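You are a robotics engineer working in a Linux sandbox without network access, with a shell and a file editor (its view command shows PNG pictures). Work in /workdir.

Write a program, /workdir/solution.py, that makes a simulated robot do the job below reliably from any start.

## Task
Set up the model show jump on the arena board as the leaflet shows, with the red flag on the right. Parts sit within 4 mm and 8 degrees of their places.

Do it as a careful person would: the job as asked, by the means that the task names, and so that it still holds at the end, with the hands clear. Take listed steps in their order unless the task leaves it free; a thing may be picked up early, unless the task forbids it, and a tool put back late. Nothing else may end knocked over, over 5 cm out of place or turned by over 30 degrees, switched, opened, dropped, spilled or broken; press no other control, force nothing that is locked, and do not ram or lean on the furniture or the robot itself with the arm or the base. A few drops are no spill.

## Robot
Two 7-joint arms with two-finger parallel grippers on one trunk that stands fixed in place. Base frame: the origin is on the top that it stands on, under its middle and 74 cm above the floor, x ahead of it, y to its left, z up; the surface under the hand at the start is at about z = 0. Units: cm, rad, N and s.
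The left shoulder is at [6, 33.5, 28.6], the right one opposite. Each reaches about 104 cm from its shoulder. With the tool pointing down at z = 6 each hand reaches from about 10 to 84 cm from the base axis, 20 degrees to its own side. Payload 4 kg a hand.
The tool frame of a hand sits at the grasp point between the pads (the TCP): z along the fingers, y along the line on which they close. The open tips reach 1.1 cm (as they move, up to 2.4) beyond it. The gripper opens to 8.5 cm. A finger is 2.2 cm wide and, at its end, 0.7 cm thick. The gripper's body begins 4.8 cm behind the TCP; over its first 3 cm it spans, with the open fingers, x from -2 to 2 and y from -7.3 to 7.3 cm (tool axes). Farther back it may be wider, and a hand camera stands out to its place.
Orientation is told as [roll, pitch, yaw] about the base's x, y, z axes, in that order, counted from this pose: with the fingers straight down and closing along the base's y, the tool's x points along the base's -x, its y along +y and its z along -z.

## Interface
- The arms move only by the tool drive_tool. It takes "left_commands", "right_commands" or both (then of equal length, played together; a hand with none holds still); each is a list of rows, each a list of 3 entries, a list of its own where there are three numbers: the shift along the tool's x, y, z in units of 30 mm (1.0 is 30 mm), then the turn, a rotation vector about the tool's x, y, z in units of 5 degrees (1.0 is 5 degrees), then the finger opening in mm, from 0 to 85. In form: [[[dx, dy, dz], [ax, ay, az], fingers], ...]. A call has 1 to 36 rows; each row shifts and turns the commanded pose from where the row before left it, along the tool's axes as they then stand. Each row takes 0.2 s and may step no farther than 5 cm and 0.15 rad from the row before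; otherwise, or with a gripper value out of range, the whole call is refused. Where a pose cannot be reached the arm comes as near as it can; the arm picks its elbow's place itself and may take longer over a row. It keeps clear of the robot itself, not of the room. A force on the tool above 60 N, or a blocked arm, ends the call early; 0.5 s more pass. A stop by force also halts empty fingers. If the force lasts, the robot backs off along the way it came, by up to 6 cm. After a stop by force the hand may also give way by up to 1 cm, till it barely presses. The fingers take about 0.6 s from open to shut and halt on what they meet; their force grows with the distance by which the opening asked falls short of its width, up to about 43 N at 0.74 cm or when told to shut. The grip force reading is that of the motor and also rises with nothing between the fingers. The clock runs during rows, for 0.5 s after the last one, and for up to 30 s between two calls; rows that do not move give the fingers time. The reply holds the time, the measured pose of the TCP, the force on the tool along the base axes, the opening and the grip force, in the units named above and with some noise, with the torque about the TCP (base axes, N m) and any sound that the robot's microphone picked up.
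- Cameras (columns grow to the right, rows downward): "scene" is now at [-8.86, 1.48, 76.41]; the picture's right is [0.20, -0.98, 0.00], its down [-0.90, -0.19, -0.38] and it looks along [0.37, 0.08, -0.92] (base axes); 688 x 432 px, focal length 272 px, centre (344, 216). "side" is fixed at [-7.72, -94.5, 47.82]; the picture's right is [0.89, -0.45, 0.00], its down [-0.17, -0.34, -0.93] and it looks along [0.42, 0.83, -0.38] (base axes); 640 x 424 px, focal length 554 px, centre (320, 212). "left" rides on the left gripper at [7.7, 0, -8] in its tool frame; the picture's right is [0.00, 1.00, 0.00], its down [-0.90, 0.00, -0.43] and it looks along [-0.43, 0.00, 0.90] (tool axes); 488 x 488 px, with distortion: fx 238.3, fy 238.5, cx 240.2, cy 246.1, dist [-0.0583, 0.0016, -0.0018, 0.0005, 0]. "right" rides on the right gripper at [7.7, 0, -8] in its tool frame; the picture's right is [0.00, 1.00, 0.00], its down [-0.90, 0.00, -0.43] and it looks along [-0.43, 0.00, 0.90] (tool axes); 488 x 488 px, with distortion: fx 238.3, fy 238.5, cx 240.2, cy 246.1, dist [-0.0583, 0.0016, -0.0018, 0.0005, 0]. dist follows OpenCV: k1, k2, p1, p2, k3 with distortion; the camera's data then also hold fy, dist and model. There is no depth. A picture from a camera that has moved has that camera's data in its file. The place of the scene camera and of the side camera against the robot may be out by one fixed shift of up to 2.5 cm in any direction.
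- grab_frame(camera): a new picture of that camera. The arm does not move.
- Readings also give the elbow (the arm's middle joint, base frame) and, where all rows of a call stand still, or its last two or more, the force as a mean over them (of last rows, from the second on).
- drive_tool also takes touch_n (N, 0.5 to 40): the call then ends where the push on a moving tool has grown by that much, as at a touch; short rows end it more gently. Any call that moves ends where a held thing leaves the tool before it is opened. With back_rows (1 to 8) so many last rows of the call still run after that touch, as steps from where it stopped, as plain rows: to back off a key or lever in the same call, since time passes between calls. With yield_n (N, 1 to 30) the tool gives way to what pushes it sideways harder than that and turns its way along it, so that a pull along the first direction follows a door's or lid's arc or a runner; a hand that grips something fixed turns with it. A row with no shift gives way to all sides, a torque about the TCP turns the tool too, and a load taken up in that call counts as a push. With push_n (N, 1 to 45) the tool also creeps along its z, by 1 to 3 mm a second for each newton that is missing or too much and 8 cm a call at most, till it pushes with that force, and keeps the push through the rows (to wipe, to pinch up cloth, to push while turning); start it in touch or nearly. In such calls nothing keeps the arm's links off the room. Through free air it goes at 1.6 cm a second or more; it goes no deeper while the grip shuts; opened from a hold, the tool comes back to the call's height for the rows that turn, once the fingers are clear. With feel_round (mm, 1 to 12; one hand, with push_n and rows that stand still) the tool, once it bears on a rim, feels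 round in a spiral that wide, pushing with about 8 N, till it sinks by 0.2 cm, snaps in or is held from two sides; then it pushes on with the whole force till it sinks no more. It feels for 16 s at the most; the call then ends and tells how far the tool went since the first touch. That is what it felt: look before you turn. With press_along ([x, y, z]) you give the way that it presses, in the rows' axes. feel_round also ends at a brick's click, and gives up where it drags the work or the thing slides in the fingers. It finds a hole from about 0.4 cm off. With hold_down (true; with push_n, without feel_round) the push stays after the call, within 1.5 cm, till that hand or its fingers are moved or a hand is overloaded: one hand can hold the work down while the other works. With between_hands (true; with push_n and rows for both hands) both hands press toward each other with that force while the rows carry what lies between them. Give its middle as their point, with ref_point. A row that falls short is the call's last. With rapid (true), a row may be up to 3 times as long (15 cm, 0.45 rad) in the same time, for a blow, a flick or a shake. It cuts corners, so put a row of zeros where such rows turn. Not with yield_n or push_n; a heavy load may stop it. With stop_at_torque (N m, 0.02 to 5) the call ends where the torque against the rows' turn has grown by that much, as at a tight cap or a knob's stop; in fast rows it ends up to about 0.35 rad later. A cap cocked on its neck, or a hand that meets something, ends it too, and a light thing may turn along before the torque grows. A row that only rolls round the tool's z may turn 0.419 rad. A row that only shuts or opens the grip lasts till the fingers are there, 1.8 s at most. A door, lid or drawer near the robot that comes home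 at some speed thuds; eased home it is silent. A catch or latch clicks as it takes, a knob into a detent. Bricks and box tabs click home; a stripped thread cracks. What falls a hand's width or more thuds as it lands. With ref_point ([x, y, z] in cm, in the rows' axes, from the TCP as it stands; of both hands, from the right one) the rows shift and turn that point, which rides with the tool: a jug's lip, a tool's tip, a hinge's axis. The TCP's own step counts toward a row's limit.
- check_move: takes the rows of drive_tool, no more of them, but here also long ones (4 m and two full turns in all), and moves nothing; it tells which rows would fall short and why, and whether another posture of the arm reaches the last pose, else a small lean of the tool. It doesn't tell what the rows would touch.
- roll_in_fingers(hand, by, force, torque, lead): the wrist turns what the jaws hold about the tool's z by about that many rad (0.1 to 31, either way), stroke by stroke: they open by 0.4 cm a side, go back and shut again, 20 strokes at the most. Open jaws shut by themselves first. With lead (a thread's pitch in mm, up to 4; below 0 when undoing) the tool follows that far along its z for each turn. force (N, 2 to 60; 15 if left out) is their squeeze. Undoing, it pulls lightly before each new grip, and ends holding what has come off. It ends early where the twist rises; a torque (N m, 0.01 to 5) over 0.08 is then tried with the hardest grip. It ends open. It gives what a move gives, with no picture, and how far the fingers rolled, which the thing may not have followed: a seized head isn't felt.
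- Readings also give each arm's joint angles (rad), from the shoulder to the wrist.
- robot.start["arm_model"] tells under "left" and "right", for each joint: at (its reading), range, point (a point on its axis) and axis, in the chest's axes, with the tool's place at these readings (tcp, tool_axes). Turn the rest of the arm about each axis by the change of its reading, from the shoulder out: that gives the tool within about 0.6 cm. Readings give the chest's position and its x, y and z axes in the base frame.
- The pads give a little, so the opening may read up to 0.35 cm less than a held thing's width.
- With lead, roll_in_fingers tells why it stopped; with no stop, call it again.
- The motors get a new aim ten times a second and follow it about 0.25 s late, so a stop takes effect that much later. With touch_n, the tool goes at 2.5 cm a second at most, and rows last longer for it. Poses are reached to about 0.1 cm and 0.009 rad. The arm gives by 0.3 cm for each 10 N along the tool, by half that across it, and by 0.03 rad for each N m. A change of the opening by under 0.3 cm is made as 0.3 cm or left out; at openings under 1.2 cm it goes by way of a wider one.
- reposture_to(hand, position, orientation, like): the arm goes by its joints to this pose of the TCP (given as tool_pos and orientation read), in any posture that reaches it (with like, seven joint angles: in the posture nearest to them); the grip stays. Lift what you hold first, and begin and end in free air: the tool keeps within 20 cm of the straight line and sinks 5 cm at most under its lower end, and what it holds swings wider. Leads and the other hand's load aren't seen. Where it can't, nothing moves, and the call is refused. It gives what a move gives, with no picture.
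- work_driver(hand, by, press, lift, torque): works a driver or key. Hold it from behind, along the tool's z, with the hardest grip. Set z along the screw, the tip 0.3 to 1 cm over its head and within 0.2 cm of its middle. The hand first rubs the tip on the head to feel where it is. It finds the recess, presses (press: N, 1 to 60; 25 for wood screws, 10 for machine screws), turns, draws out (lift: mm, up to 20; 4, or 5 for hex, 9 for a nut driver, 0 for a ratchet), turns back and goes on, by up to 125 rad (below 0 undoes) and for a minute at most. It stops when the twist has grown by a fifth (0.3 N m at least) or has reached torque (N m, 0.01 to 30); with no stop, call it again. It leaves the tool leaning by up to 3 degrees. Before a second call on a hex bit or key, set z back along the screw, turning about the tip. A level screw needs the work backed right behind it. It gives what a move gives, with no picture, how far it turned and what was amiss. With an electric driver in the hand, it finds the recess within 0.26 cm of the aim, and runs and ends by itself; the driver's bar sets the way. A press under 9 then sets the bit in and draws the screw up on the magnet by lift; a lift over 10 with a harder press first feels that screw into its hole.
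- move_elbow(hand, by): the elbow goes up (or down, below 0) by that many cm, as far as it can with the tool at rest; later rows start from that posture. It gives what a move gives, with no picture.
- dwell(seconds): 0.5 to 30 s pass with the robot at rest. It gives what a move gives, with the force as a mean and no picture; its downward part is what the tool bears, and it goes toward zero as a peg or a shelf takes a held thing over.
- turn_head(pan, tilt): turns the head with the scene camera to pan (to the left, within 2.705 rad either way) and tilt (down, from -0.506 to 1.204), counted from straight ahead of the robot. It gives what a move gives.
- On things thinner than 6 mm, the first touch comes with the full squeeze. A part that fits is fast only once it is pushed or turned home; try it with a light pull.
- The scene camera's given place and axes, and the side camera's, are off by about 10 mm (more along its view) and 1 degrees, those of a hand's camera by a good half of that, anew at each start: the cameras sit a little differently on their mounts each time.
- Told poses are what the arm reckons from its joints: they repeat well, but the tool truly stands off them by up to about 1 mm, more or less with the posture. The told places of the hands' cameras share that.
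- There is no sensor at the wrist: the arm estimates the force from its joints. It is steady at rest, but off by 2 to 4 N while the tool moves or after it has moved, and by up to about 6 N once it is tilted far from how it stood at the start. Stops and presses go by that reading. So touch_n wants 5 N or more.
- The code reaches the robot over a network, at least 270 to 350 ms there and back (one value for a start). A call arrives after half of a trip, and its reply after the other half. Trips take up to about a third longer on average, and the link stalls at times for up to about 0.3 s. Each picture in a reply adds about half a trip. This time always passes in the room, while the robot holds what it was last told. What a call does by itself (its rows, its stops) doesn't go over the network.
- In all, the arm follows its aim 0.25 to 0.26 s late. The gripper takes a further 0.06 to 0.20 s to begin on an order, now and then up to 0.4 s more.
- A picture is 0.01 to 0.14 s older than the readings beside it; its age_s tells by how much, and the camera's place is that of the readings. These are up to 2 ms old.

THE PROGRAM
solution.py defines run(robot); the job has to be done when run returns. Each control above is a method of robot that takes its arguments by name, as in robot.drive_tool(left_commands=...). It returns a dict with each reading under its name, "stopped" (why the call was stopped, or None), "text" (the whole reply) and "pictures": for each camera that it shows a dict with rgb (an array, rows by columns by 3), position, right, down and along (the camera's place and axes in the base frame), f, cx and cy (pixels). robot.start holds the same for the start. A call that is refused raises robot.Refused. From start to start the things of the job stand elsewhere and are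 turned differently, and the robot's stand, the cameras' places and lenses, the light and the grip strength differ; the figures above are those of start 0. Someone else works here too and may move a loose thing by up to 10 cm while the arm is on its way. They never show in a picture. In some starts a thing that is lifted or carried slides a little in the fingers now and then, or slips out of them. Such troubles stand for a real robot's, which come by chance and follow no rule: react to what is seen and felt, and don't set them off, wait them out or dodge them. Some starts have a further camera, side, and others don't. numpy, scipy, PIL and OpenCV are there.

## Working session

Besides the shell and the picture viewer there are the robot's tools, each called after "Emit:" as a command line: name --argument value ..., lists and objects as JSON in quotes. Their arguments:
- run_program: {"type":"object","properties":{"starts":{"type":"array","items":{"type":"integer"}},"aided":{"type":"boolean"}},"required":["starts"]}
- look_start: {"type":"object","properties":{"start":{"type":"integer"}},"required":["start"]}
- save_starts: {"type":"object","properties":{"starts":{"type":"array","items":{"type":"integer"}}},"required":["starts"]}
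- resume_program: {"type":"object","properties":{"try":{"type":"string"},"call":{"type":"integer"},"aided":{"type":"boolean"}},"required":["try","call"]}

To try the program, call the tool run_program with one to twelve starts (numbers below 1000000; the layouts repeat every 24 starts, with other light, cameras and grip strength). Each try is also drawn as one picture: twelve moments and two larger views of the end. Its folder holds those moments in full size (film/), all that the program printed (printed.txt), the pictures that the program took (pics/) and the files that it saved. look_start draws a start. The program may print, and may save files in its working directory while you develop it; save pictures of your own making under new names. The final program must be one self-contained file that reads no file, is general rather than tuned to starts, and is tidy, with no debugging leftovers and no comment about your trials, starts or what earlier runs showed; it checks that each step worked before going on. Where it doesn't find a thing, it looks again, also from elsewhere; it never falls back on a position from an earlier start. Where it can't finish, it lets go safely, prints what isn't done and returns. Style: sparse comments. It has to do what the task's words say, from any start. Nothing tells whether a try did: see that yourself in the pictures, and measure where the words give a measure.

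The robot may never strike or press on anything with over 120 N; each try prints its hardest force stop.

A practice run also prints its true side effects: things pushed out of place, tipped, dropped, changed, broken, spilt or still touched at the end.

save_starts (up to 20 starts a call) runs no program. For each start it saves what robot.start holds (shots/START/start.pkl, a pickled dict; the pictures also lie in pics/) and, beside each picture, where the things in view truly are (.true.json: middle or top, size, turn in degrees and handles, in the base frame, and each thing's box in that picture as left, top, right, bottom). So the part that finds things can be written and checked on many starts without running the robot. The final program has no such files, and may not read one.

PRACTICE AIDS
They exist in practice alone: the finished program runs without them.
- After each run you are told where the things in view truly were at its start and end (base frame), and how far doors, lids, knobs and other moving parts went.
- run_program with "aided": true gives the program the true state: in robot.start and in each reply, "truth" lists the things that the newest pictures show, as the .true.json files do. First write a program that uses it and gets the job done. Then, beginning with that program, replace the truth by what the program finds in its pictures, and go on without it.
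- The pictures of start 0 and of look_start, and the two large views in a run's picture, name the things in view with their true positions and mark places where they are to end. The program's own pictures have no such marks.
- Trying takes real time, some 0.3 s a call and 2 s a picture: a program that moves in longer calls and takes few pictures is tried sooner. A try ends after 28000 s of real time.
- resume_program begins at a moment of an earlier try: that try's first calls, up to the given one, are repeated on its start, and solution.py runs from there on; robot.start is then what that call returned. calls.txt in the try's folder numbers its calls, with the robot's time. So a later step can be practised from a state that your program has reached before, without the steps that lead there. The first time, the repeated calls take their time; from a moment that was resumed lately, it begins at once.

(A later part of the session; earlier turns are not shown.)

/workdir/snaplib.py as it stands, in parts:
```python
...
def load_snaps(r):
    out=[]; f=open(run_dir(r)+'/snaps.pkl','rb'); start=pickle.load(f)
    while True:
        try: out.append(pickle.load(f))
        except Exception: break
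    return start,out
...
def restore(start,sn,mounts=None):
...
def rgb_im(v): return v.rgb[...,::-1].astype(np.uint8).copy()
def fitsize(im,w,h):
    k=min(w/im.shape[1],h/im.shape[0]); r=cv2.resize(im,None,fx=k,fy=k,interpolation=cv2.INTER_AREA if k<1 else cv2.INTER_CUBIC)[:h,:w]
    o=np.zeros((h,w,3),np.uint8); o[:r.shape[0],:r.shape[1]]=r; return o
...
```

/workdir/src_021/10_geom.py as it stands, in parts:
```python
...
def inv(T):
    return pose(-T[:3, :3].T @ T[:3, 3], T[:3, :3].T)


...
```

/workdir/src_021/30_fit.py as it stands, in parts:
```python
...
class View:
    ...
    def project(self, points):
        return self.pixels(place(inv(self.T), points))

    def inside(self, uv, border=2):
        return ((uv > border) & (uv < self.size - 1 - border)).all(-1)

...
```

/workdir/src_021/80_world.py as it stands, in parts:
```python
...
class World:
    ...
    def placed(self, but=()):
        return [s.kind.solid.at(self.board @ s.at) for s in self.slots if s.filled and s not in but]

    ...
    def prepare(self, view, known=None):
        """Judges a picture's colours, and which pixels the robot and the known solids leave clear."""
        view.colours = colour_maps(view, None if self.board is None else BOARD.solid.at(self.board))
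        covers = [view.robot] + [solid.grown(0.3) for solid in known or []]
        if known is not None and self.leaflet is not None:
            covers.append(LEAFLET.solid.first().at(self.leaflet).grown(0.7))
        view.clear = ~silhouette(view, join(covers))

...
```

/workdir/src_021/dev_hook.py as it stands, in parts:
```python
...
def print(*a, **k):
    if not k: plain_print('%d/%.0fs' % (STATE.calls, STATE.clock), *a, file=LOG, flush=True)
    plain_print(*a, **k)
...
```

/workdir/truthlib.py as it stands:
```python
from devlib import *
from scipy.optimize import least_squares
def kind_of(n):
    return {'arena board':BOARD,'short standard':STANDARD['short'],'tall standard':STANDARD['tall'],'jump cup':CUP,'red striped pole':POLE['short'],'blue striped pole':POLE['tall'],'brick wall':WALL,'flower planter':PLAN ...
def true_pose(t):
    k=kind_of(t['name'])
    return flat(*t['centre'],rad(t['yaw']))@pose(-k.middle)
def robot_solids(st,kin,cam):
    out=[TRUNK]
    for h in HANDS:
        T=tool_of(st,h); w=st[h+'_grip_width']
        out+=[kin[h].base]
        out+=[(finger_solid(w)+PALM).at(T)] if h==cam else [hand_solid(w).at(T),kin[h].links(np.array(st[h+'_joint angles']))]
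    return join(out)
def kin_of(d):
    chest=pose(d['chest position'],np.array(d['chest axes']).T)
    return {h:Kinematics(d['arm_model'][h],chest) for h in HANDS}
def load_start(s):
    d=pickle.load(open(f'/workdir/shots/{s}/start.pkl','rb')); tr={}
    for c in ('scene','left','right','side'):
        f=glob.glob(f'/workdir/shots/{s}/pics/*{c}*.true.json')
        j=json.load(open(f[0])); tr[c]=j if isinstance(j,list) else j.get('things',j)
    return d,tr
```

```bash
cd /workdir && cat src/50_spot.py && cat snaplib.py && cat cs.py
```

```text
# ---------------------------------------------------------------- spotting things by colour and shape

def ramp(x, low, high):
    return np.clip((x - low) / (high - low), 0, 1)


def colour_maps(view, board=None):
    """How well each pixel fits each of COLOURS, judged against the bench's wood."""
    log = np.log(cv2.GaussianBlur(view.rgb, (0, 0), 0.6) + 4)
    u, v, light = log[..., 0] - log[..., 1], log[..., 2] - log[..., 1], log[..., 1]
    wood = (u > 0.08) & (u < 0.42) & (v < -0.2) & (light > 4)
    if not wood.any():
        return np.zeros(wood.shape + (len(COLOURS),), np.float32)
    bench = wood if board is None else wood & ~silhouette(view, board)
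    bench = bench if bench.sum() > 2000 else wood
    bench = bench & (v - u < np.percentile((v - u)[bench], 15) + 0.35)
    u, v = u - np.median(u[bench]), v - np.median(v[bench])
    near = [cv2.blur(cv2.blur(a.astype(np.float32), (61, 61)), (61, 61)) for a in (light * wood, wood)]
    light = light - (near[0] + 0.02 * np.median(light[wood])) / (near[1] + 0.02)
    grey = v - u
    red = ramp(u + 0.3 * v, 0.09, 0.19) * ramp(u, -0.02, 0.08)
    green = ramp(-u - v, 0.06, 0.2) * ramp(-u, 0.08, 0.18) * ramp(-light, 0, 0.2)
    blue = ramp(grey - 0.3 * light, 0.58, 0.76) * ramp(v, 0.3, 0.45)
    pale = ramp(grey + 0.25 * np.maximum(light, 0), 0.22, 0.36)
    white = pale * ramp(light, -0.5, -0.2)
    black = ramp(0.4 * ramp(grey, 0.1, 0.4) - light, 0.5, 0.8) * (1 - red) * (1 - green) * (1 - ramp(grey, 0.6, 0.8))
    wood = (1 - red) * (1 - green) * (1 - pale) * (1 - black)
    board = ramp(-cv2.GaussianBlur(u + 0.25 * v, (0, 0), 1.2), 0.015, 0.04)
    return np.dstack([red, green, blue, white, black, wood * board, wood * (1 - board), wood, 1 - wood]).astype('f')


def silhouette(view, solid):
    mask = np.zeros(view.size[::-1], np.uint8)
    lines = place(inv(view.T), box_lines(solid)).reshape(-1, 12, 2, 3)
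    t = np.linspace(0, 1, 12)[:, None, None, None]
    points = (lines[:, :, 0] * (1 - t) + lines[:, :, 1] * t).transpose(1, 0, 2, 3).reshape(len(lines), -1, 3)
    for p, uv in zip(points, view.pixels(points)):
        if (p[:, 2] > 0.5).sum() > 2:
            cv2.fillConvexPoly(mask, cv2.convexHull(np.rint(uv[p[:, 2] > 0.5]).astype(np.int32)), 1)
    return mask > 0


def agreement(view, kind, poses, colour=None):
    """For each pose, the pixels that the thing would fill, those in clear view and those of the right colour."""
    chosen = slice(None) if colour is None else kind.colours == colour
    M = (inv(view.T) @ np.reshape(poses, (-1, 4, 4))).astype('f')
    turn = M[:, :3, :3].transpose(0, 2, 1)
    p = kind.points[chosen] @ turn + M[:, None, :3, 3]
    facing = -(kind.areas[chosen] @ turn * p).sum(2)
    grazing = 0.15 * np.linalg.norm(kind.areas[chosen], axis=1) * p[..., 2]
    area = facing * (facing > grazing) * view.f[0] ** 2 / np.maximum(p[..., 2], 3) ** 3
    uv = view.pixels(p)
    u, v = np.rint(np.clip(uv, 0, view.size - 1)).astype(int).transpose(2, 0, 1)
    clear = area * (view.inside(uv) & view.clear[v, u] & (p[..., 2] > 3))
    return area.sum(1), clear.sum(1), (clear * view.colours[v, u, kind.colours[chosen]]).sum(1)


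def colour_share(view, kind, T, blocks):
    """The share of a thing's unhidden surface that has its colours; with little surface it nears a doubtful 0.22."""
    points = place(T, kind.points + 0.03 * unit(kind.areas))
    uv = view.project(points)
    area = np.maximum((unit(view.eye - points) * (kind.areas @ T[:3, :3].T)).sum(1), 0)
    area *= view.inside(uv) & ~blocks.hides(view.eye, points)
    u, v = np.rint(np.clip(uv, 0, view.size - 1)).astype(int).T
    return (area @ view.colours[v, u, kind.colours] + 0.22 * 3) / (area.sum() + 3)


def merit(view, kind, poses):
    batches = [agreement(view, kind, poses[i:i + 1500]) for i in range(0, len(poses), 1500)]
    whole, clear, right = np.concatenate(batches, 1)
    return right - 0.45 * clear


def turned(poses, centres, moves):
    """Each pose after each level move (dx, dy, turn about its centre)."""
    R = turns(Z, moves[:, 2])
    T = np.tile(np.eye(4), (len(poses), len(moves), 1, 1))
    T[..., :3, :3] = R @ poses[:, None, :3, :3]
    T[..., :3, 3] = np.einsum('mij,nj->nmi', R, poses[:, :3, 3] - centres) + centres[:, None] + moves * [1, 1, 0]
    return T


def best_unlike(kind, poses, merits, count, by):
    chosen = []
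    for T in poses[np.argsort(-merits)[:300]]:
        if len(chosen) < count and all(unlike(kind, T, other, by) for other in chosen):
            chosen.append(T)
    return np.array(chosen)


def climb(view, kind, poses, keep, steps):
    """Slides and turns the best few unlike poses until their colours fit best."""
    poses = best_unlike(kind, poses, merit(view, kind, poses), keep, 1.5 * steps[0])
    moves = np.array(list(itertools.product((0, -1, 1), repeat=3))) * [1, 1, 1.3 / max(kind.radius, 4)]
    for step in steps:
        tried = turned(poses, poses[:, :3, :3] @ kind.middle + poses[:, :3, 3], moves * step)
        merits = merit(view, kind, tried.reshape(-1, 4, 4)).reshape(len(poses), -1)
        poses = tried[np.arange(len(poses)), merits.argmax(1)]
    return poses, merits.max(1)


def unlike(kind, A, B, by):
    """Whether two poses put some corner of the thing farther apart than by."""
    corners = place(A, kind.corners)
    return all(np.abs(corners - place(B @ S, kind.corners)).max() > by for S in kind.alike)


def settle(view, kind, T, blocks, slack=1.0, lean=0.004, rise=0.1):
    """Fits a thing that rests near T to the picture's edges; gives its pose and how well it fits."""
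    middle = place(T, kind.middle)
    scale = view.f[0] / np.linalg.norm(middle - view.eye)

    def moved(x):
        return pose(middle) @ nudge(x) @ pose(-middle) @ T

    sigma = [slack, slack, rise + 10 * lean, lean, lean, 1.5 * slack / max(kind.radius, 4)]
    reaches = np.maximum(np.array([0.7, 0.45, 0.3, 0.15, 0, 0]) * min(slack * scale, 14), [2.5, 2.5, 2, 2, 1.5, 1.5])
    fit = fit_edges([(view, kind.shape, blocks)], lambda x: [inv(view.T) @ moved(x)], sigma, reaches)
    return moved(fit.x), fit.score[0]


def misfits(view, kind, poses, clear):
    """How badly each pose explains the picture, if faces that look one way, each hollow and its ground have one shade.

    Where a pose puts flowers, any shades will do, at a fixed cost.
    """
    uv = view.project(np.vstack([place(T, kind.corners) for T in poses]))
    low, high = np.clip(uv.min(0) - 4, 0, view.size - 9), np.clip(uv.max(0) + 4, 8, view.size - 1)
    step = max(np.sqrt((high - low).prod()) / (56 if kind.radius < 4 else 90), 0.4)
    grid = np.stack(np.meshgrid(*(np.arange(a, b, step) for a, b in zip(low, high))), -1)
    ways, faces = view.rays(grid), []
    for T in poses:
        rays = place(inv(T), view.eye), ways @ T[:3, :3]
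        hit, points, normals = (kind.solid if kind is PLANTER else kind.shape.solid).cast(*rays)
        face = hit * (1 + np.abs(normals).argmax(1) + 3 * kind.colour_of(points))
        for i, hollow in enumerate(kind.hollows):
            face[hollow.holds(points)] = -1 - 2 * i
            face[hollow.cast(*rays)[0] & ~hit] = -2 - 2 * i
        faces.append(face.reshape(grid.shape[:2]))
    used = cv2.dilate(np.any(faces, 0).astype(np.uint8), np.ones((2 * int(2.5 / step) + 1,) * 2)) > 0
    used &= view.sample(clear.astype('f'), grid) > 0.99
    if used.sum() < 40:
        return np.zeros(len(poses))
    shades, errors = np.log(view.sample(view.tone, grid)[used] + 10), []
    for face in faces:
        A = np.column_stack([cv2.GaussianBlur((face == i).astype('f'), (0, 0), 0.9 / step)[used] for i in np.union1d(face, [0])])
        A = np.column_stack([A, A[:, :1] * (grid[used] - low) / (high - low)])
        rest = shades - A @ np.linalg.lstsq(A, shades, rcond=1e-3)[0]
        error = np.sqrt((rest ** 2).sum(1) + 0.001)
        errors.append(np.where(face[used] > 3 * COLOURS.index('other'), 0.25, error).mean())
    return np.log(errors) * min(np.sqrt(used.sum() / 900) * step, 1.5)


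def differs(A, B):
    return angle(A, B) > 0.8 or apart(A, B) > 3.5


def lead_of(kind, poses, costs):
    """By how much the cheapest pose beats those that really differ from it."""
    best = poses[costs.argmin()]
    others = [cost for cost, T in zip(costs, poses) if all(differs(T, best @ S) for S in kind.alike)]
    return min(min(others, default=np.inf) - costs.min(), 1.0)


def best_fit(view, kind, poses, blocks, slack, fallen, known=None):
    """The best of some rough poses and their rivals once settled, its edges' fit, and its lead over the rivals.

    The lead that a known thing has from earlier pictures counts for the poses that agree with it.
    """
    def costs():
        earlier = [known.lead * differs(T, known.T) if known else 0 for T, _ in fits]
        sunk = [max(-0.25 - view.slop - lowest(kind.solid.at(T)), 0) for T, _ in fits]
        return misfits(view, kind, [T for T, _ in fits], view.clear) + earlier + sunk

    lean = 0.03 if fallen and (known is None or known.rough) else 0.004
    fits = [settle(view, kind, T, blocks, slack, lean) for T in poses]
    fits += [settle(view, kind, T, blocks, 0.3, lean) for T in rivals(kind, fits[costs().argmin()][0], fallen)]
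    cost = costs()
    T, edges = fits[cost.argmin()]
    return T, edges, lead_of(kind, [T for T, _ in fits], cost)


def looks_right(view, kind, T, shown, edges=0.0):
    """Whether that share of the thing is in clear view with its colours in place; well-fitting edges excuse shade."""
    (whole,), (clear,), (right,) = agreement(view, kind, T)
    needed = np.interp(edges, (0.55, 0.8), (0.66, 0.28))
    if clear < max(shown * whole, 25) or right < needed * clear:
        return False
    parts = [agreement(view, kind, T, colour) for colour in set(kind.colours)]
    return all(good[0] > min(needed, 0.4) * seen[0] - 3 - 0.01 * clear for _, seen, good in parts)


def level_poses(xs, ys, yaws):
    moves = np.array(list(itertools.product(xs, ys, yaws)), float)
    return turned(np.eye(4)[None], np.zeros((1, 3)), moves)[0]


def bench_grid(step, reach=90):
    span = np.arange(-reach, reach + 1, step)
    grid = np.array(list(itertools.product(span, span, [0.0])))
    return grid[(np.linalg.norm(grid, axis=1) < reach) & (grid[:, 0] > -30)]


def colour_at(view, points, colour):
    """A colour's fit at points; 0 where they are out of clear view."""
    p = place(inv(view.T), points)
    uv = view.pixels(p)
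    u, v = np.moveaxis(np.rint(np.clip(uv, 0, view.size - 1)).astype(int), -1, 0)
    clear = view.inside(uv) & view.clear[v, u] & (p[..., 2] > 3)
    return clear if colour is None else clear * view.colours[v, u, COLOURS.index(colour)]


def find_board(view, blocks, rise=0.1, near=None):
    """The board, anywhere or near a pose; rise is the doubt about the camera's height."""
    grid = bench_grid(2.5, 70)
    grid = grid[colour_at(view, grid + BOARD_TOP * Z, 'board') > 0.3]
    if near is not None:
        grid = grid[np.linalg.norm(grid - near[:3, 3], axis=1) < 13]
    poses = [] if near is None else [near]
    if len(grid):
        tried = np.concatenate([pose(p) @ level_poses([0], [0], rad(np.arange(0, 180, 10))) for p in grid])
        tried, merits = climb(view, BOARD, tried, 3, (1.5, 1.5, 0.8, 0.5))
        poses += list(tried[merits > 0.7 * merits.max()])
    fits = [settle(view, BOARD, T @ S, blocks, 1.5, 0.004 + 0.008 * rise, rise) for T in poses for S in QUARTERS[::2]]
    T, score = max(fits, key=lambda fit: fit[1], default=(None, 0))
    return T if score > 0.5 else None


def fit_mount(views, boards, known=None):
    """How a camera sits off its told pose, and the board's pose, from the board as each view shows it."""
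    start = flat(*boards[-1][:2, 3], 0, heading(boards[-1])) if known is None else known
    sigma = np.array([1.0] * 3 + [0.015] * 3 + ([2, 2, 0.03, 0.05] if known is None else [1e-3] * 4))
    corners = BOARD.corners[1::2]

    def poses(x):
        return [inv(view.told @ nudge(x)) @ start @ flat(*x[6:]) for view in views]

    def miss(x):
        off = [place(M, corners) - place(inv(view.T) @ T, corners) for M, view, T in zip(poses(x), views, boards)]
        return np.append(np.ravel(off) / 0.1, x / sigma)

    x = least_squares(miss, np.zeros(10), loss='soft_l1', x_scale=sigma).x
    sights = [(view, BOARD.shape, view.robot) for view in views]
    fit = fit_edges(sights, lambda more: poses(x + more), sigma, [4, 3, 2, 2, 1.5])
    x = x + fit.x
    for view in views:
        view.T = view.told @ nudge(x)
    board = start @ flat(*x[6:])
    return nudge(x), flat(*board[:2, 3], 0, heading(board))


def border_counts(view, poses, outer, inner, beyond=()):
    """For each pose, how many pairs of points have wood at the outer and none at the inner or beyond."""
    counts = []
    for batch in np.array_split(poses, len(poses) // 3000 + 1):
        a, b, *more = (p @ batch[:, :3, :3].transpose(0, 2, 1) + batch[:, None, :3, 3] for p in (outer, inner, *beyond))
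        strays = sum(colour_at(view, p, 'wood') for p in [b] + more)
        counts.append((colour_at(view, a, 'wood') * colour_at(view, b, 'other') - strays).sum(1))
    return np.concatenate(counts)


def find_house(view, near=None):
    """The house wall runs along the bench's far edge."""
    poses = level_poses([0], np.arange(30, 110, 1.0), [0])
    poses = np.concatenate([flat(0, 0, 0, rad(turn)) @ poses for turn in range(-170, -9)])
    if near is not None:
        poses = poses[np.linalg.norm(poses[:, :3, 3] - near[:3, 3], axis=1) < 8]
    line = np.outer(np.arange(-110, 111, 2.5), X)
    counts = border_counts(view, poses, line - 1.5 * Y, line + 1.5 * Y, [line + 6 * Y, line + 12 * Y])
    return poses[counts.argmax()] if counts.max() > 6 else None


def find_leaflet(view, house, blocks, near=None):
    poses = house @ level_poses(np.arange(-80, 80, 1.5), np.arange(-42, -13, 1.5), rad(np.arange(-30, 31, 3)))
    if near is not None:
        poses = poses[np.linalg.norm(poses[:, :3, 3] - near[:3, 3], axis=1) < 10]
    up = LEAFLET.solid.R[0, :, 1]
    foot = np.outer(np.arange(-20, 21, 2.5), X)
    sides = [(s * 21.15 * X + t * up, s * 1.5 * X) for s in (1, -1) for t in np.arange(1, 14, 1.5)]
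    outer = np.vstack([foot - 2 * Y] + [p + out for p, out in sides])
    inner = np.vstack([foot + 1.2 * up] + [p - out for p, out in sides])
    counts = border_counts(view, poses, outer, inner)
    rough = [settle(view, LEAFLET, T, blocks, 2.5)[0] for T in best_unlike(LEAFLET, poses, counts, 6, 3)]
    fits = [settle(view, LEAFLET, T, blocks, 1.0) for T in rough]
    T, score = max(fits, key=lambda fit: fit[1] + 0.2 * (fit is fits[0]))
    return T if counts.max() > 8 and score > 0.45 else None


def spot_parts(view, kinds, levels, allowed, blocks, fallen=()):
    """Parts that account for coloured patches in clear view, as (kind, pose, lead), the largest first."""
    found = []
    for colour in sorted({colour for kind in kinds for colour, _ in kind.marks}):
        mask = (view.colours[..., COLOURS.index(colour)] > 0.5) & view.clear
        _, _, stats, centres = cv2.connectedComponentsWithStats(mask.astype(np.uint8))
        for area, centre in zip(stats[1:, cv2.CC_STAT_AREA], centres[1:]):
            ground = view.on_level(centre, 2.0)[0]
            size = area * (np.linalg.norm(ground - view.eye) / view.f[0]) ** 2
            if area < 4 or not 0.25 < size < 400 or not allowed(ground):
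                continue
            for kind in kinds:
                poses = patch_poses(view, kind, colour, centre, levels(ground), kind in fallen)
                if not len(poses):
                    continue
                whole = agreement(view, kind, poses, COLOURS.index(colour))[0]
                poses = poses[(area < 1.8 * whole + 10) & (area > 0.03 * whole)]
                if len(poses):
                    keep = 10 if kind in fallen else 4
                    poses, merits = climb(view, kind, poses, keep, (1.4, 1.4, 0.7, 0.7, 0.35))
                    if kind in fallen and kind.radius > 4:
                        poses = np.concatenate([poses, propped(kind, poses[merits.argmax()], view.eye)])
                        poses, merits = climb(view, kind, poses, 6, (0.7, 0.7, 0.35))
                    if looks_right(view, kind, poses[merits.argmax()], 0.4, 0.7):
                        found.append((merits.max(), kind, poses[merits > 0.7 * merits.max()]))
    parts = []
    for _, kind, poses in sorted(found, key=lambda f: -f[0]):
        shown = 0.8 if kind.radius < 4 else 0.45
        poses = [T for T in poses if looks_right(view, kind, T, shown, 0.7)]
        if poses:
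            T, edges, lead = best_fit(view, kind, poses, blocks, 0.7, kind in fallen)
            free, busy = clutter(view, kind, T)
            sharp = edges > 0.72 and agreement(view, kind, T)[1][0] > 300
            distinct = sharp or (busy < 0.7 if kind.radius > 4 else free > 0.6 and busy < 0.16)
            if edges > 0.4 and distinct and looks_right(view, kind, T, shown, edges):
                parts.append((kind, T, lead))
                view.clear &= ~silhouette(view, kind.solid.at(T).grown(0.25))
    return parts


def clutter(view, kind, T):
    """The share of a ring round a thing that is in clear view, and the share of that which isn't bare wood."""
    solid = kind.solid.at(T)
    ring = silhouette(view, solid.grown(1.3)) & ~silhouette(view, solid.grown(0.5))
    clear = ring & view.clear
    return clear.sum() / max(ring.sum(), 1), view.colours[clear, COLOURS.index('other')].sum() / max(clear.sum(), 1)


def rivals(kind, T, fallen):
    """Poses that fill nearly the same outline."""
    if kind in POLE.values():
        return [T @ pose(x * X) for x in (-7, 7)]
    if kind in STANDARD.values() and T[2, 2] > 0.9:
        return [T @ flat(0, 0, 0, turn) for turn in rad([30, -30])]
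    pivot = pose(kind.middle * np.eye(3)[kind.long])
    pivot[2, 3] = kind.shape.solid.corners()[..., 2].max() / 2
    poses = [T]
    for R in Rotation.create_group('O').as_matrix():
        F = T @ pivot @ pose(R=R) @ inv(pivot)
        rests = any(rest[2] @ F[2, :3] > 0.9 for rest in (kind.rests if fallen else UPRIGHT))
        if abs(R[kind.long, kind.long]) > 0.9 and rests and all(angle(F, other @ S) > 0.1 for other in poses for S in kind.alike):
            poses.append(shifted(F, (lowest(kind.solid.at(T)) - lowest(kind.solid.at(F))) * Z))
    return poses[1:]


def patch_poses(view, kind, colour, pixel, levels, fallen):
    """Poses that would put one of a kind's marks at a pixel."""
    poses = [np.zeros((0, 4, 4))]
    yaws = np.arange(0, 2 * np.pi, min(0.39, 1.4 / kind.radius))
    for mark in (np.array(at, float) for c, at in kind.marks if c == colour):
        for R, level in itertools.product(kind.rests if fallen else UPRIGHT,
                                          levels + kind.levels if fallen else kind.levels or levels):
            T = kind.resting(R, level)
            at = place(T, mark)
            T = shifted(T, view.on_level(pixel, at[2])[0] - at)
            poses.append(turned(T[None], place(T, mark)[None], np.outer(yaws, Z))[0])
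    return np.concatenate(poses)
from truthlib import *
KINDS={k.name:k for k in KIT}
def run_dir(r): return sorted(glob.glob('/workdir/runs/%03d_*'%r))[0] if isinstance(r,int) else r
def load_snaps(r):
    out=[]; f=open(run_dir(r)+'/snaps.pkl','rb'); start=pickle.load(f)
    while True:
        try: out.append(pickle.load(f))
        except Exception: break
    return start,out
class Stub:
    class Refused(Exception): pass
    def __init__(s,start,sn): s.start=start; s.sn=sn
    def grab_frame(s,camera):
        pic=dict(s.sn['pic']); pic['rgb']=cv2.imdecode(pic['rgb'],-1); return {'pictures':{camera:pic}}
def restore(start,sn,mounts=None):
    job=Job(Stub(start,sn)); w=job.world
    w.board,w.house,w.leaflet,w.unseen=sn['board'],sn['house'],sn['leaflet'],sn['unseen']; w.stands=[Solid(*s) for s in sn['stands']]
    w.loose=[Thing(KINDS[k],T,e) for k,T,e,d in sn['loose']]
    for t,l in zip(w.loose,sn['loose']): t.doubt=l[3]
    for s in w.slots: s.filled=s.name in sn['filled']
    w.fallen={KINDS[k] for k in sn['fallen']}; job.scene_mount=(mounts or sn)['scene_mount']; job.margin=sn['margin']
    for a in job.arms:
        d=sn['arms'][a.name]
        for k in ('tool','aim','q','width','opening','mount','hold'): setattr(a,k,d[k])
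        if mounts: a.mount=mounts['arms'][a.name]['mount']
        a.load=d['load'] and Thing(KINDS[d['load']],np.eye(4),0)
        if w.house is not None: job.choose_rest(a)
        if sn['busy']==a.name: job.busy=a
    arm=None if sn['cam']=='scene' else job.arms[sn['cam']=='right']
    return job,arm,job.look(arm)
def truth_of(sn):
    return [(kind_of(t['name']),true_pose(t),t) for t in sn['truth'] or [] if kind_of(t['name']) and 'centre' in t]
def maps_im(v):
    pal=np.array([(0,0,255),(0,200,0),(255,0,0),(255,255,255),(0,0,0),(90,160,190),(60,120,170)],float)
    c=v.colours[...,:7]; im=(c@pal)/np.maximum(c.sum(2,keepdims=True),1)
    im[~v.clear]=im[~v.clear]*0.5+np.array([100,0,100])*0.5
    return im.astype(np.uint8)
def rgb_im(v): return v.rgb[...,::-1].astype(np.uint8).copy()
def fitsize(im,w,h):
    k=min(w/im.shape[1],h/im.shape[0]); r=cv2.resize(im,None,fx=k,fy=k,interpolation=cv2.INTER_AREA if k<1 else cv2.INTER_CUBIC)[:h,:w]
    o=np.zeros((h,w,3),np.uint8); o[:r.shape[0],:r.shape[1]]=r; return o
def draw(im,v,items,col=(255,255,0)):
    for k,T in items:
        for u in shown_edges(v,k.shape,inv(v.T)@T,None)[1]: im[int(round(u[1])),int(round(u[0]))]=col
    return im
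import sys,glob,json,cv2,numpy as np,os
d,a,b=sys.argv[1],int(sys.argv[2]),int(sys.argv[3]); n=int(sys.argv[4]) if len(sys.argv)>4 else 6; step=int(sys.argv[5]) if len(sys.argv)>5 else 1
fs=sorted(f for f in glob.glob('runs/%s/pics/*.png'%d) if not os.path.basename(f).startswith('000'))
fs.sort(key=lambda f:int(os.path.basename(f).split('_')[0]))
calls=[l.split() for l in open('runs/%s/calls.txt'%d) if 'grab_frame' in l]
print(len(fs),len(calls))
S=1900//n; ims=[]
for i in range(a,min(b,len(fs)),step):
    im=cv2.resize(cv2.imread(fs[i]),(S,S),interpolation=cv2.INTER_AREA); j=json.load(open(fs[i][:-3]+'json'))
    cv2.putText(im,'%d c%s %ss %s'%(i,calls[i][0],calls[i][1].split('.')[0],os.path.basename(fs[i]).split('_')[1][0]),(3,16),0,.55,(255,0,255),2)
    cv2.putText(im,'%.0f %.0f %.1f'%tuple(j['position']),(3,S-6),0,.5,(0,255,255),1); ims.append(im)
while len(ims)%n: ims.append(ims[0]*0)
cv2.imwrite('v/cs.png',np.vstack([np.hstack(ims[i:i+n]) for i in range(0,len(ims),n)]))
```

```bash
cd /workdir && cat src/80_world.py; ls runs/037_start1238 | head -20
```

```text
# ---------------------------------------------------------------- what is known of the bench

class Slot:
    """A part's place on the board. It begins to go in at entry above that, and is in free air at hover."""

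    def __init__(self, name, kind, at, entry, hover=None):
        self.name, self.kind, self.at, self.entry, self.hover = name, kind, at, entry, hover or entry + 3
        self.filled, self.lifts, self.T, self.cost, self.onward = False, 0, None, 0.0, None


def leaflet_steps():
    """The slots in the leaflet's order. The board's x is to the right as seen from the planters' side."""
    sides = {1: 'right', -1: 'left'}
    recess = BOARD_TOP - RECESS_FLOOR
    steps = [[Slot('the wall', WALL, flat(0, 0, RECESS_FLOOR), recess)],
             [Slot(f'the {sides[s]} planter', PLANTER, flat(s * PLANTER_X, PLANTER_Y, RECESS_FLOOR), recess) for s in sides]]
    steps += [[Slot(f'the {sides[s]} {size} standard', STANDARD[size], flat(s * SOCKET_X, y, SOCKET_FLOOR),
                    BOARD_TOP - SOCKET_FLOOR) for s in sides] for size, y in SOCKET_Y.items()]
    steps += [[Slot(f'the cup on the {sides[s]} {size} standard', CUP,
                    flat(s * SOCKET_X, y, SOCKET_FLOOR + SHOULDER[size], np.pi * (s > 0)), POST_TOP[size] - SHOULDER[size])
               for size, y in SOCKET_Y.items() for s in sides]]
    steps += [[Slot(f'the {POLE[size].name}', POLE[size], flat(0, y, SOCKET_FLOOR + SHOULDER[size] + POLE_ON_CUP),
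                    1.3, POST_TOP[size] - SHOULDER[size] + 1.5)] for size, y in SOCKET_Y.items()]
    top = SOCKET_FLOOR + POST_TOP['tall']
    return steps + [[Slot(f'the {FLAG[s].name}', FLAG[s], flat(s * SOCKET_X, SOCKET_Y['tall'], top - FLAG_DEPTH, np.pi * (s < 0)),
                          FLAG_DEPTH)] for s in sides]


class Thing:
    """A loose part, as last seen.

    A doubtful one wasn't recognised there lately, but still counts as an obstacle. A rough one may lie anyhow.
    One with a slot still sits in the jump and is to be lifted off.
    """

    def __init__(self, kind, T, error, view=None, lead=1.0, rough=False):
        self.kind, self.T, self.error, self.view, self.lead, self.rough = kind, T, error, view, lead, rough
        self.doubt, self.likeness, self.slot = False, kind.shape, None

    @property
    def solid(self):
        return self.kind.solid.at(self.T)

    @property
    def middle(self):
        return place(self.T, self.kind.middle)

    def stand(self):
        """The piece of the rack or of the poles' cradle that it rests in."""
        ground = flat(*self.T[:2, 3], 0, heading(self.T))
        if self.kind in STANDARD.values() and self.T[2, 2] > 0.95 and abs(self.T[2, 3] - RACK_FLOOR) < 0.3:
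            return [box(5.4, 5.4, (0, 1.7)).at(ground)]
        if self.kind in POLE.values() and abs(self.T[2, 3] - 0.6 - CRADLE_FLOOR) < 0.3:
            return [join([box(17, 6.6, (0, 0.5))] + [box((x, x + 1.6), 5.2, (0, 2.2)) for x in (-8.5, 6.9)]).at(ground)]
        return []


def sighting_error(view, point):
    sight = point - view.eye
    return view.slop + 1.2 * (sight @ sight) / max(-sight[2], 0.4 * np.linalg.norm(sight)) / view.f[0]


def refind(view, thing, blocks, slack, fallen):
    """A part's pose and lead if it shows within about slack of where it was."""
    kind, T = thing.kind, thing.T
    steps = np.array([0, 1, -1, 2, -2]) * max(slack, 0.5)
    moves = np.array(list(itertools.product(steps, steps, steps / max(kind.radius, 2.5))))
    tried, merits = climb(view, kind, turned(T[None], thing.middle[None], moves)[0], 3, (0.7, 0.35, 0.2, 0.1))
    poses = [T] + list(tried[merits >= merits.max() - 0.2 * abs(merits.max())])
    T, edges, lead = best_fit(view, kind, poses, blocks, 0.5, fallen, thing)
    if edges > 0.45 and looks_right(view, kind, T, 0.25, edges):
        return T, lead
    T, edges = settle(view, kind, thing.T, blocks, 0.3)
    return (T, thing.lead) if edges > 0.52 and not (thing.doubt or unlike(kind, T, thing.T, 0.4)) else (None, 0)


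class World:
    def __init__(self):
        self.board = self.house = self.leaflet = None
        self.steps = leaflet_steps()
        self.slots = [s for step in self.steps for s in step]
        self.loose, self.stands, self.fallen, self.lost = [], [], set(), {}
        self.unseen = bench_grid(5)

    def placed(self, but=()):
        return [s.kind.solid.at(self.board @ s.at) for s in self.slots if s.filled and s not in but]

    def things(self, but=()):
        stands = self.stands + [stand for t in self.loose for stand in t.stand()]
        return join([BOARD.solid.at(self.board)] + self.placed(but) + stands + [t.solid for t in self.loose if t not in but])

    def fixtures(self, margin):
        solids = [TRUNK.grown(0.7)]
        if self.house is not None:
            solids.append(box(400, (-5 - margin, 40), (0, 200)).at(self.house))
        if self.leaflet is not None:
            solids.append(LEAFLET.solid.at(self.leaflet).grown(margin))
        return join(solids)

    def on_bench(self, p):
        near = (np.linalg.norm(p, axis=-1) < 90) & (np.linalg.norm(p, axis=-1) > 4) & (p[..., 0] > -30)
        if self.house is None or self.leaflet is None:
            return near
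        along = place(inv(self.house), p) - (inv(self.house) @ self.leaflet)[0, 3] * X
        x, y, _ = np.moveaxis(place(inv(self.leaflet), p), -1, 0)
        return near & (along[..., 1] < -3) & (np.abs(along[..., 0]) < 78) & ((np.abs(x) > 21) | (y < 0))

    def levels(self, p):
        beyond = (np.abs(place(inv(self.board), p)[:2]) - BOARD.solid.h[0, :2]).max()
        return [0.0] * bool(beyond > -2) + [BOARD_TOP] * bool(beyond < 1)

    def grounded(self, kind, T, eye):
        """A pose slid along its sight line onto the bench or the board, if it nearly rests there."""
        middle = place(T, kind.middle)
        off = min((level - lowest(kind.solid.at(T)) for level in self.levels(middle)), key=abs)
        return T if kind.levels or abs(off) > 0.35 else shifted(T, (middle - eye) * off / (middle - eye)[2])

    def lacking(self):
        return [kind for kind in KIT if sum(t.kind is kind and not t.doubt for t in self.loose) < self.wanted(kind)]

    def wanted(self, kind):
        return sum(s.kind is kind and not s.filled for s in self.slots)

    def prepare(self, view, known=None):
        """Judges a picture's colours, and which pixels the robot and the known solids leave clear."""
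        view.colours = colour_maps(view, None if self.board is None else BOARD.solid.at(self.board))
        covers = [view.robot] + [solid.grown(0.3) for solid in known or []]
        if known is not None and self.leaflet is not None:
            covers.append(LEAFLET.solid.first().at(self.leaflet).grown(0.7))
        view.clear = ~silhouette(view, join(covers))

    def see_room(self, view):
        """Finds the house wall and the leaflet before it; once both are known, only refines them."""
        self.prepare(view)
        house = find_house(view, None if self.leaflet is None else self.house)
        leaflet = None if house is None else find_leaflet(view, house, view.robot, self.leaflet)
        if leaflet is not None or self.house is None:
            self.house, self.leaflet = house, leaflet

    def landmarks(self, focus):
        """The board with what stands on it; its edges thin out away from a point."""
        parts = [(BOARD, np.eye(4))] + [(s.kind, s.at) for s in self.slots if s.filled]
        solid = join([kind.solid.at(at) for kind, at in parts])
        points, tangents, shares = [], [], []
        for kind, at in parts:
            points.append(place(at, kind.shape.points))
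            tangents.append(kind.shape.tangents @ at[:3, :3].T)
            others = [k.solid.at(T).grown(0.2) for k, T in parts[1:] if T is not at]
            free = ~join(others).holds(points[-1]) if others else np.ones(len(points[-1]))
            inner = (np.abs(points[-1][:, :2]) < BOARD.solid.h[0, :2] - 0.1).all(1)
            shares.append(free * np.where(inner & (kind is BOARD), 1.5, 0.4))
        points, tangents, shares = (np.concatenate(a) for a in (points, tangents, shares))
        keep = thinned(shares * (0.3 + 1 / (1 + ((points - focus) ** 2).sum(1) / 30)))
        return SimpleNamespace(shape=Edges(solid, points[keep], tangents[keep]), middle=BOARD.middle, radius=BOARD.radius)

    def see_board(self, view, focus, anew=False):
        """The board's pose as a picture shows it, most truly near a point of it; None if it doesn't show there."""
        marks, blocks = self.landmarks(focus), join([view.robot] + [t.solid for t in self.loose])
        shifts = 0.15 * np.array(list(itertools.product(range(-8, 9), range(-8, 9), [0])))
        moved = sweep(view, marks.shape, self.board, blocks, self.board @ pose(focus), shifts, Z, 0.05)
        fits = [settle(view, marks, T, blocks, 0.3) for T in (self.board, moved)]
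        if anew and max(score for _, score in fits) < 0.5:
            T = find_board(view, blocks, 0.1, self.board)
            fits += [] if T is None else [settle(view, marks, T, blocks, 0.3)]
        T, score = max(fits, key=lambda fit: fit[1] + 0.07 * (fit is fits[0]))
        if score > (0.36 if T is fits[0][0] else 0.5) and edge_count(view, marks.shape, T, blocks) >= 15:
            self.board = flat(*T[:2, 3], 0, heading(T))
            return T

    def observe(self, view):
        """Follows the known parts in a picture and spots the lacking ones."""
        self.prepare(view, self.placed())
        if view.slop < 0.5:
            seen = (colour_at(view, self.unseen, None) & colour_at(view, self.unseen + 3 * Z, None)
                    & view.inside(view.project(self.unseen), 30) & (np.linalg.norm(self.unseen - view.eye, axis=1) < 48))
            self.unseen = self.unseen[~seen]
        for thing in sorted(self.loose, key=lambda t: np.linalg.norm(t.middle - view.eye)):
            self.track(view, thing)
        blocks = join([view.robot] + self.placed() + [t.solid for t in self.loose if not t.doubt])
        for kind, T, lead in spot_parts(view, self.lacking(), self.levels, self.on_bench, blocks, self.fallen):
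            T = self.grounded(kind, T, view.eye)
            self.add(Thing(kind, T, sighting_error(view, T[:3, 3]), view, lead, kind in self.fallen))
        for old in [t for t in self.loose if t.doubt]:
            if sum(t.kind is old.kind and not t.doubt and t.error < 0.35 for t in self.loose) >= self.wanted(old.kind):
                self.remove(old)

    def track(self, view, thing):
        kind, error = thing.kind, sighting_error(view, thing.middle)
        (whole,), (clear,), _ = agreement(view, kind, thing.T)
        if clear > max(0.3 * whole, 30) and error < max(1.3 * thing.error, 0.35):
            blocks = join([view.robot] + self.placed() + [t.solid for t in self.loose if t is not thing and not t.doubt])
            T, lead = refind(view, thing, blocks, thing.error + error, kind in self.fallen)
            if T is not None:
                if error < 1.3 * thing.error or unlike(kind, T, thing.T, 2 * error + 0.3):
                    thing.T, thing.error, thing.view = self.grounded(kind, T, view.eye), error * (whole / clear) ** 0.5, view
                thing.doubt, thing.lead = False, lead
            elif clear > 0.6 * whole:
                self.mistrust(thing)
                place_ = silhouette(view, thing.solid) & view.clear
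                if place_.any() and view.colours[place_, COLOURS.index('wood')].mean() > 0.85:
                    self.remove(thing)
        if not thing.doubt:
            view.clear &= ~silhouette(view, thing.solid.grown(0.25 + (thing.view is not view) * error))

    def mistrust(self, thing):
        if not thing.doubt:
            thing.doubt = True
            self.lose(thing.kind, thing.middle)
            if self.fallen:
                self.fallen.add(thing.kind)

    def lose(self, kind, point, radius=16):
        """The bench round a point has to be looked at again."""
        self.lost[kind] = point * [1, 1, 0]
        grid = bench_grid(5)
        self.unseen = np.unique(np.vstack([self.unseen, grid[np.linalg.norm(grid - self.lost[kind], axis=1) < radius]]), axis=0)

    def add(self, new):
        """Takes in a newly spotted part, in place of doubtful ones that it accounts for."""
        for old in [t for t in self.loose if t.doubt and t.kind is new.kind and t.solid.gap(new.solid, 0) < 0]:
            self.remove(old)
        self.loose.append(new)

    def remove(self, thing):
        if thing.slot:
            thing.slot.filled, thing.slot.lifts = False, thing.slot.lifts + 1
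        else:
            self.loose.remove(thing)
            self.stands += thing.stand() if thing.error < 0.5 else []

    def see_slot(self, view, board, place_):
        """Whether a picture shows a part in its slot; None if it doesn't show enough."""
        kind, T = place_.kind, board @ place_.at
        others = join([view.robot] + [s.kind.solid.at(board @ s.at) for s in self.slots if s.filled and s is not place_])
        blocks = others + BOARD.solid.at(board)
        if edge_count(view, kind.shape, T, blocks) < 25:
            return None
        found, score = settle(view, kind, T, blocks, 0.3, 0.01)
        if kind is PLANTER:
            poses = [found] + [settle(view, kind, F, blocks, 0.3, 0.01)[0] for F in rivals(kind, found, True)]
            costs = misfits(view, kind, poses, ~silhouette(view, others.grown(0.1)))
            score *= costs[0] < costs.min() + 0.3
        share = colour_share(view, kind, found, blocks)
        if score < 0.45 or share < 0.14 or apart(found, T) > 0.35 or angle(found, T) > rad(7):
            return False
        return True if share > (0.6 if kind in POLE.values() else 0.27) else None


def pads_of(arm):
    return pose((tip_reach(arm.width) - 1.0) * Z)


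def gripper(arm):
    return (finger_solid(arm.width) + PALM).grown(0.15).at(arm.tool)


def fit_hold(view, arm, hold, shapes, blocks):
    """The held part's pose in the tool's frame near a guess, and how well the shapes fit; it stays between the pads."""
    def held(x):
        return pads_of(arm) @ nudge(x) @ inv(pads_of(arm)) @ hold

    fit = fit_edges([(view, shape, blocks) for shape in shapes], lambda x: [inv(view.T) @ arm.tool @ held(x)] * len(shapes),
                    [0.08, 0.12, 0.08, 0.005, 0.012, 0.005], [4, 3, 2, 1.5, 1.5])
    return held(fit.x), 0.75 * fit.score[0] + 0.25 * fit.score[-1]


def likeness(view, kind, T, blocks):
    """The edges that a picture shows on a part, in its own frame, with no direction outweighing the others."""
    solid, eye = kind.shape.solid.grown(0.07), place(inv(T), view.eye)
    J = view.contrast()
    v, u = np.nonzero(silhouette(view, solid.at(T)) & (J[..., 0] + J[..., 2] > 0.65))
    xx, xy, yy = J[v, u].T
    turn = np.arctan2(2 * xy, xx - yy) / 2
    uv, normal = np.column_stack([u, v]), np.column_stack([np.cos(turn), np.sin(turn)])
    off, strength = edges_across(view, uv, normal, 1.5)
    keep = (np.abs(off) < 0.55) & (strength > 8) & view.inside(uv, 6)
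    if not keep.any():
        return kind.shape
    uv, along = (uv + off[:, None] * normal)[keep], normal[keep, ::-1] * [1, -1]
    ways = view.rays(uv) @ T[:3, :3]
    hit, points, _ = solid.cast(eye, ways)
    hit[hit] = ~blocks.grown(0.08).hides(view.eye, place(T, points[hit]))
    bins = np.rint(turn[keep][hit] / rad(45)).astype(int) % 4
    hit[hit] = thinned(60 / np.bincount(bins, minlength=4)[bins])
    return Edges(kind.shape.solid, points[hit], unit(view.rays(uv + along) @ T[:3, :3] - ways)[hit])


def learn_hold(view, arm, thing, hold, others, needed):
    """A held part's pose near a guess, if its bare shape fits as well as needed; notes its likeness in this light."""
    blocks = gripper(arm) + others
    fits = [fit_hold(view, arm, shifted(hold, y * Y), [thing.kind.shape], blocks) for y in (0, 0.1, -0.1)]
    hold, score = max(fits, key=lambda fit: fit[1] + 0.1 * (fit is fits[0]))
    if score > needed:
        thing.likeness = likeness(view, thing.kind, arm.tool @ hold, blocks)
        return hold


def see_load(view, arm, things):
    """The held part's pose in the tool's frame, and how well its likeness fits.

    It may have sagged; any other slide or turn needs much better evidence.
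    """
    shapes, blocks = [arm.load.likeness, arm.load.kind.shape], gripper(arm) + things
    best = fit_hold(view, arm, arm.hold, shapes, blocks)
    start = arm.tool @ shifted(arm.hold, (best[0] - arm.hold)[1, 3] * Y)
    sags = np.outer(np.arange(-0.8, 2.5, 0.06), unit(-arm.tool[2, :3] * [1, 0, 1]))
    slides = 0.12 * np.array(list(itertools.product(range(-10, 11), [0], range(-6, 17))))
    for shifts, turn, margin in ((sags, 0, 0.05), (slides, 0.35, 0.17)):
        T = sweep(view, shapes[0], start, blocks, arm.tool @ pads_of(arm), shifts, Y, turn)
        moved = fit_hold(view, arm, inv(arm.tool) @ T, shapes, blocks)
        best = moved if moved[1] > best[1] + margin else best
    return best
calls.txt
film
film.png
log.txt
pics
printed.txt
snaps.pkl
solution.py
```

```bash
cd /workdir && export OMP_NUM_THREADS=1 && cat > u1.py <<'EOF'
from snaplib import *
import sys
start,sns=load_snaps('runs/037_start1238')
P=np.array([38.76,59.67,8.0]); ims=[]
for i,sn in enumerate(sns[:110]):
    if sn['cam']=='scene' or sn['board'] is None: continue
    job,arm,v=restore(start,sn,sns[30])
    uv=v.project(P[None])[0]; d=(inv(v.T)@np.append(P,1))[2]
    if d>3 and v.inside(uv[None],10)[0]:
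        w=job.world; w.prepare(v,w.placed())
        im=rgb_im(v); cv2.circle(im,tuple(int(a) for a in uv),30,(255,0,255),1); cv2.putText(im,str(i),(5,25),0,.9,(255,0,255),2)
        ims.append(fitsize(im,380,380))
print(len(ims))
ims=ims[:20]
while len(ims)%5: ims.append(ims[0]*0)
cv2.imwrite('v/a.png',np.vstack([np.hstack(ims[i:i+5]) for i in range(0,len(ims),5)]))
EOF
python u1.py
```

```text
23
```

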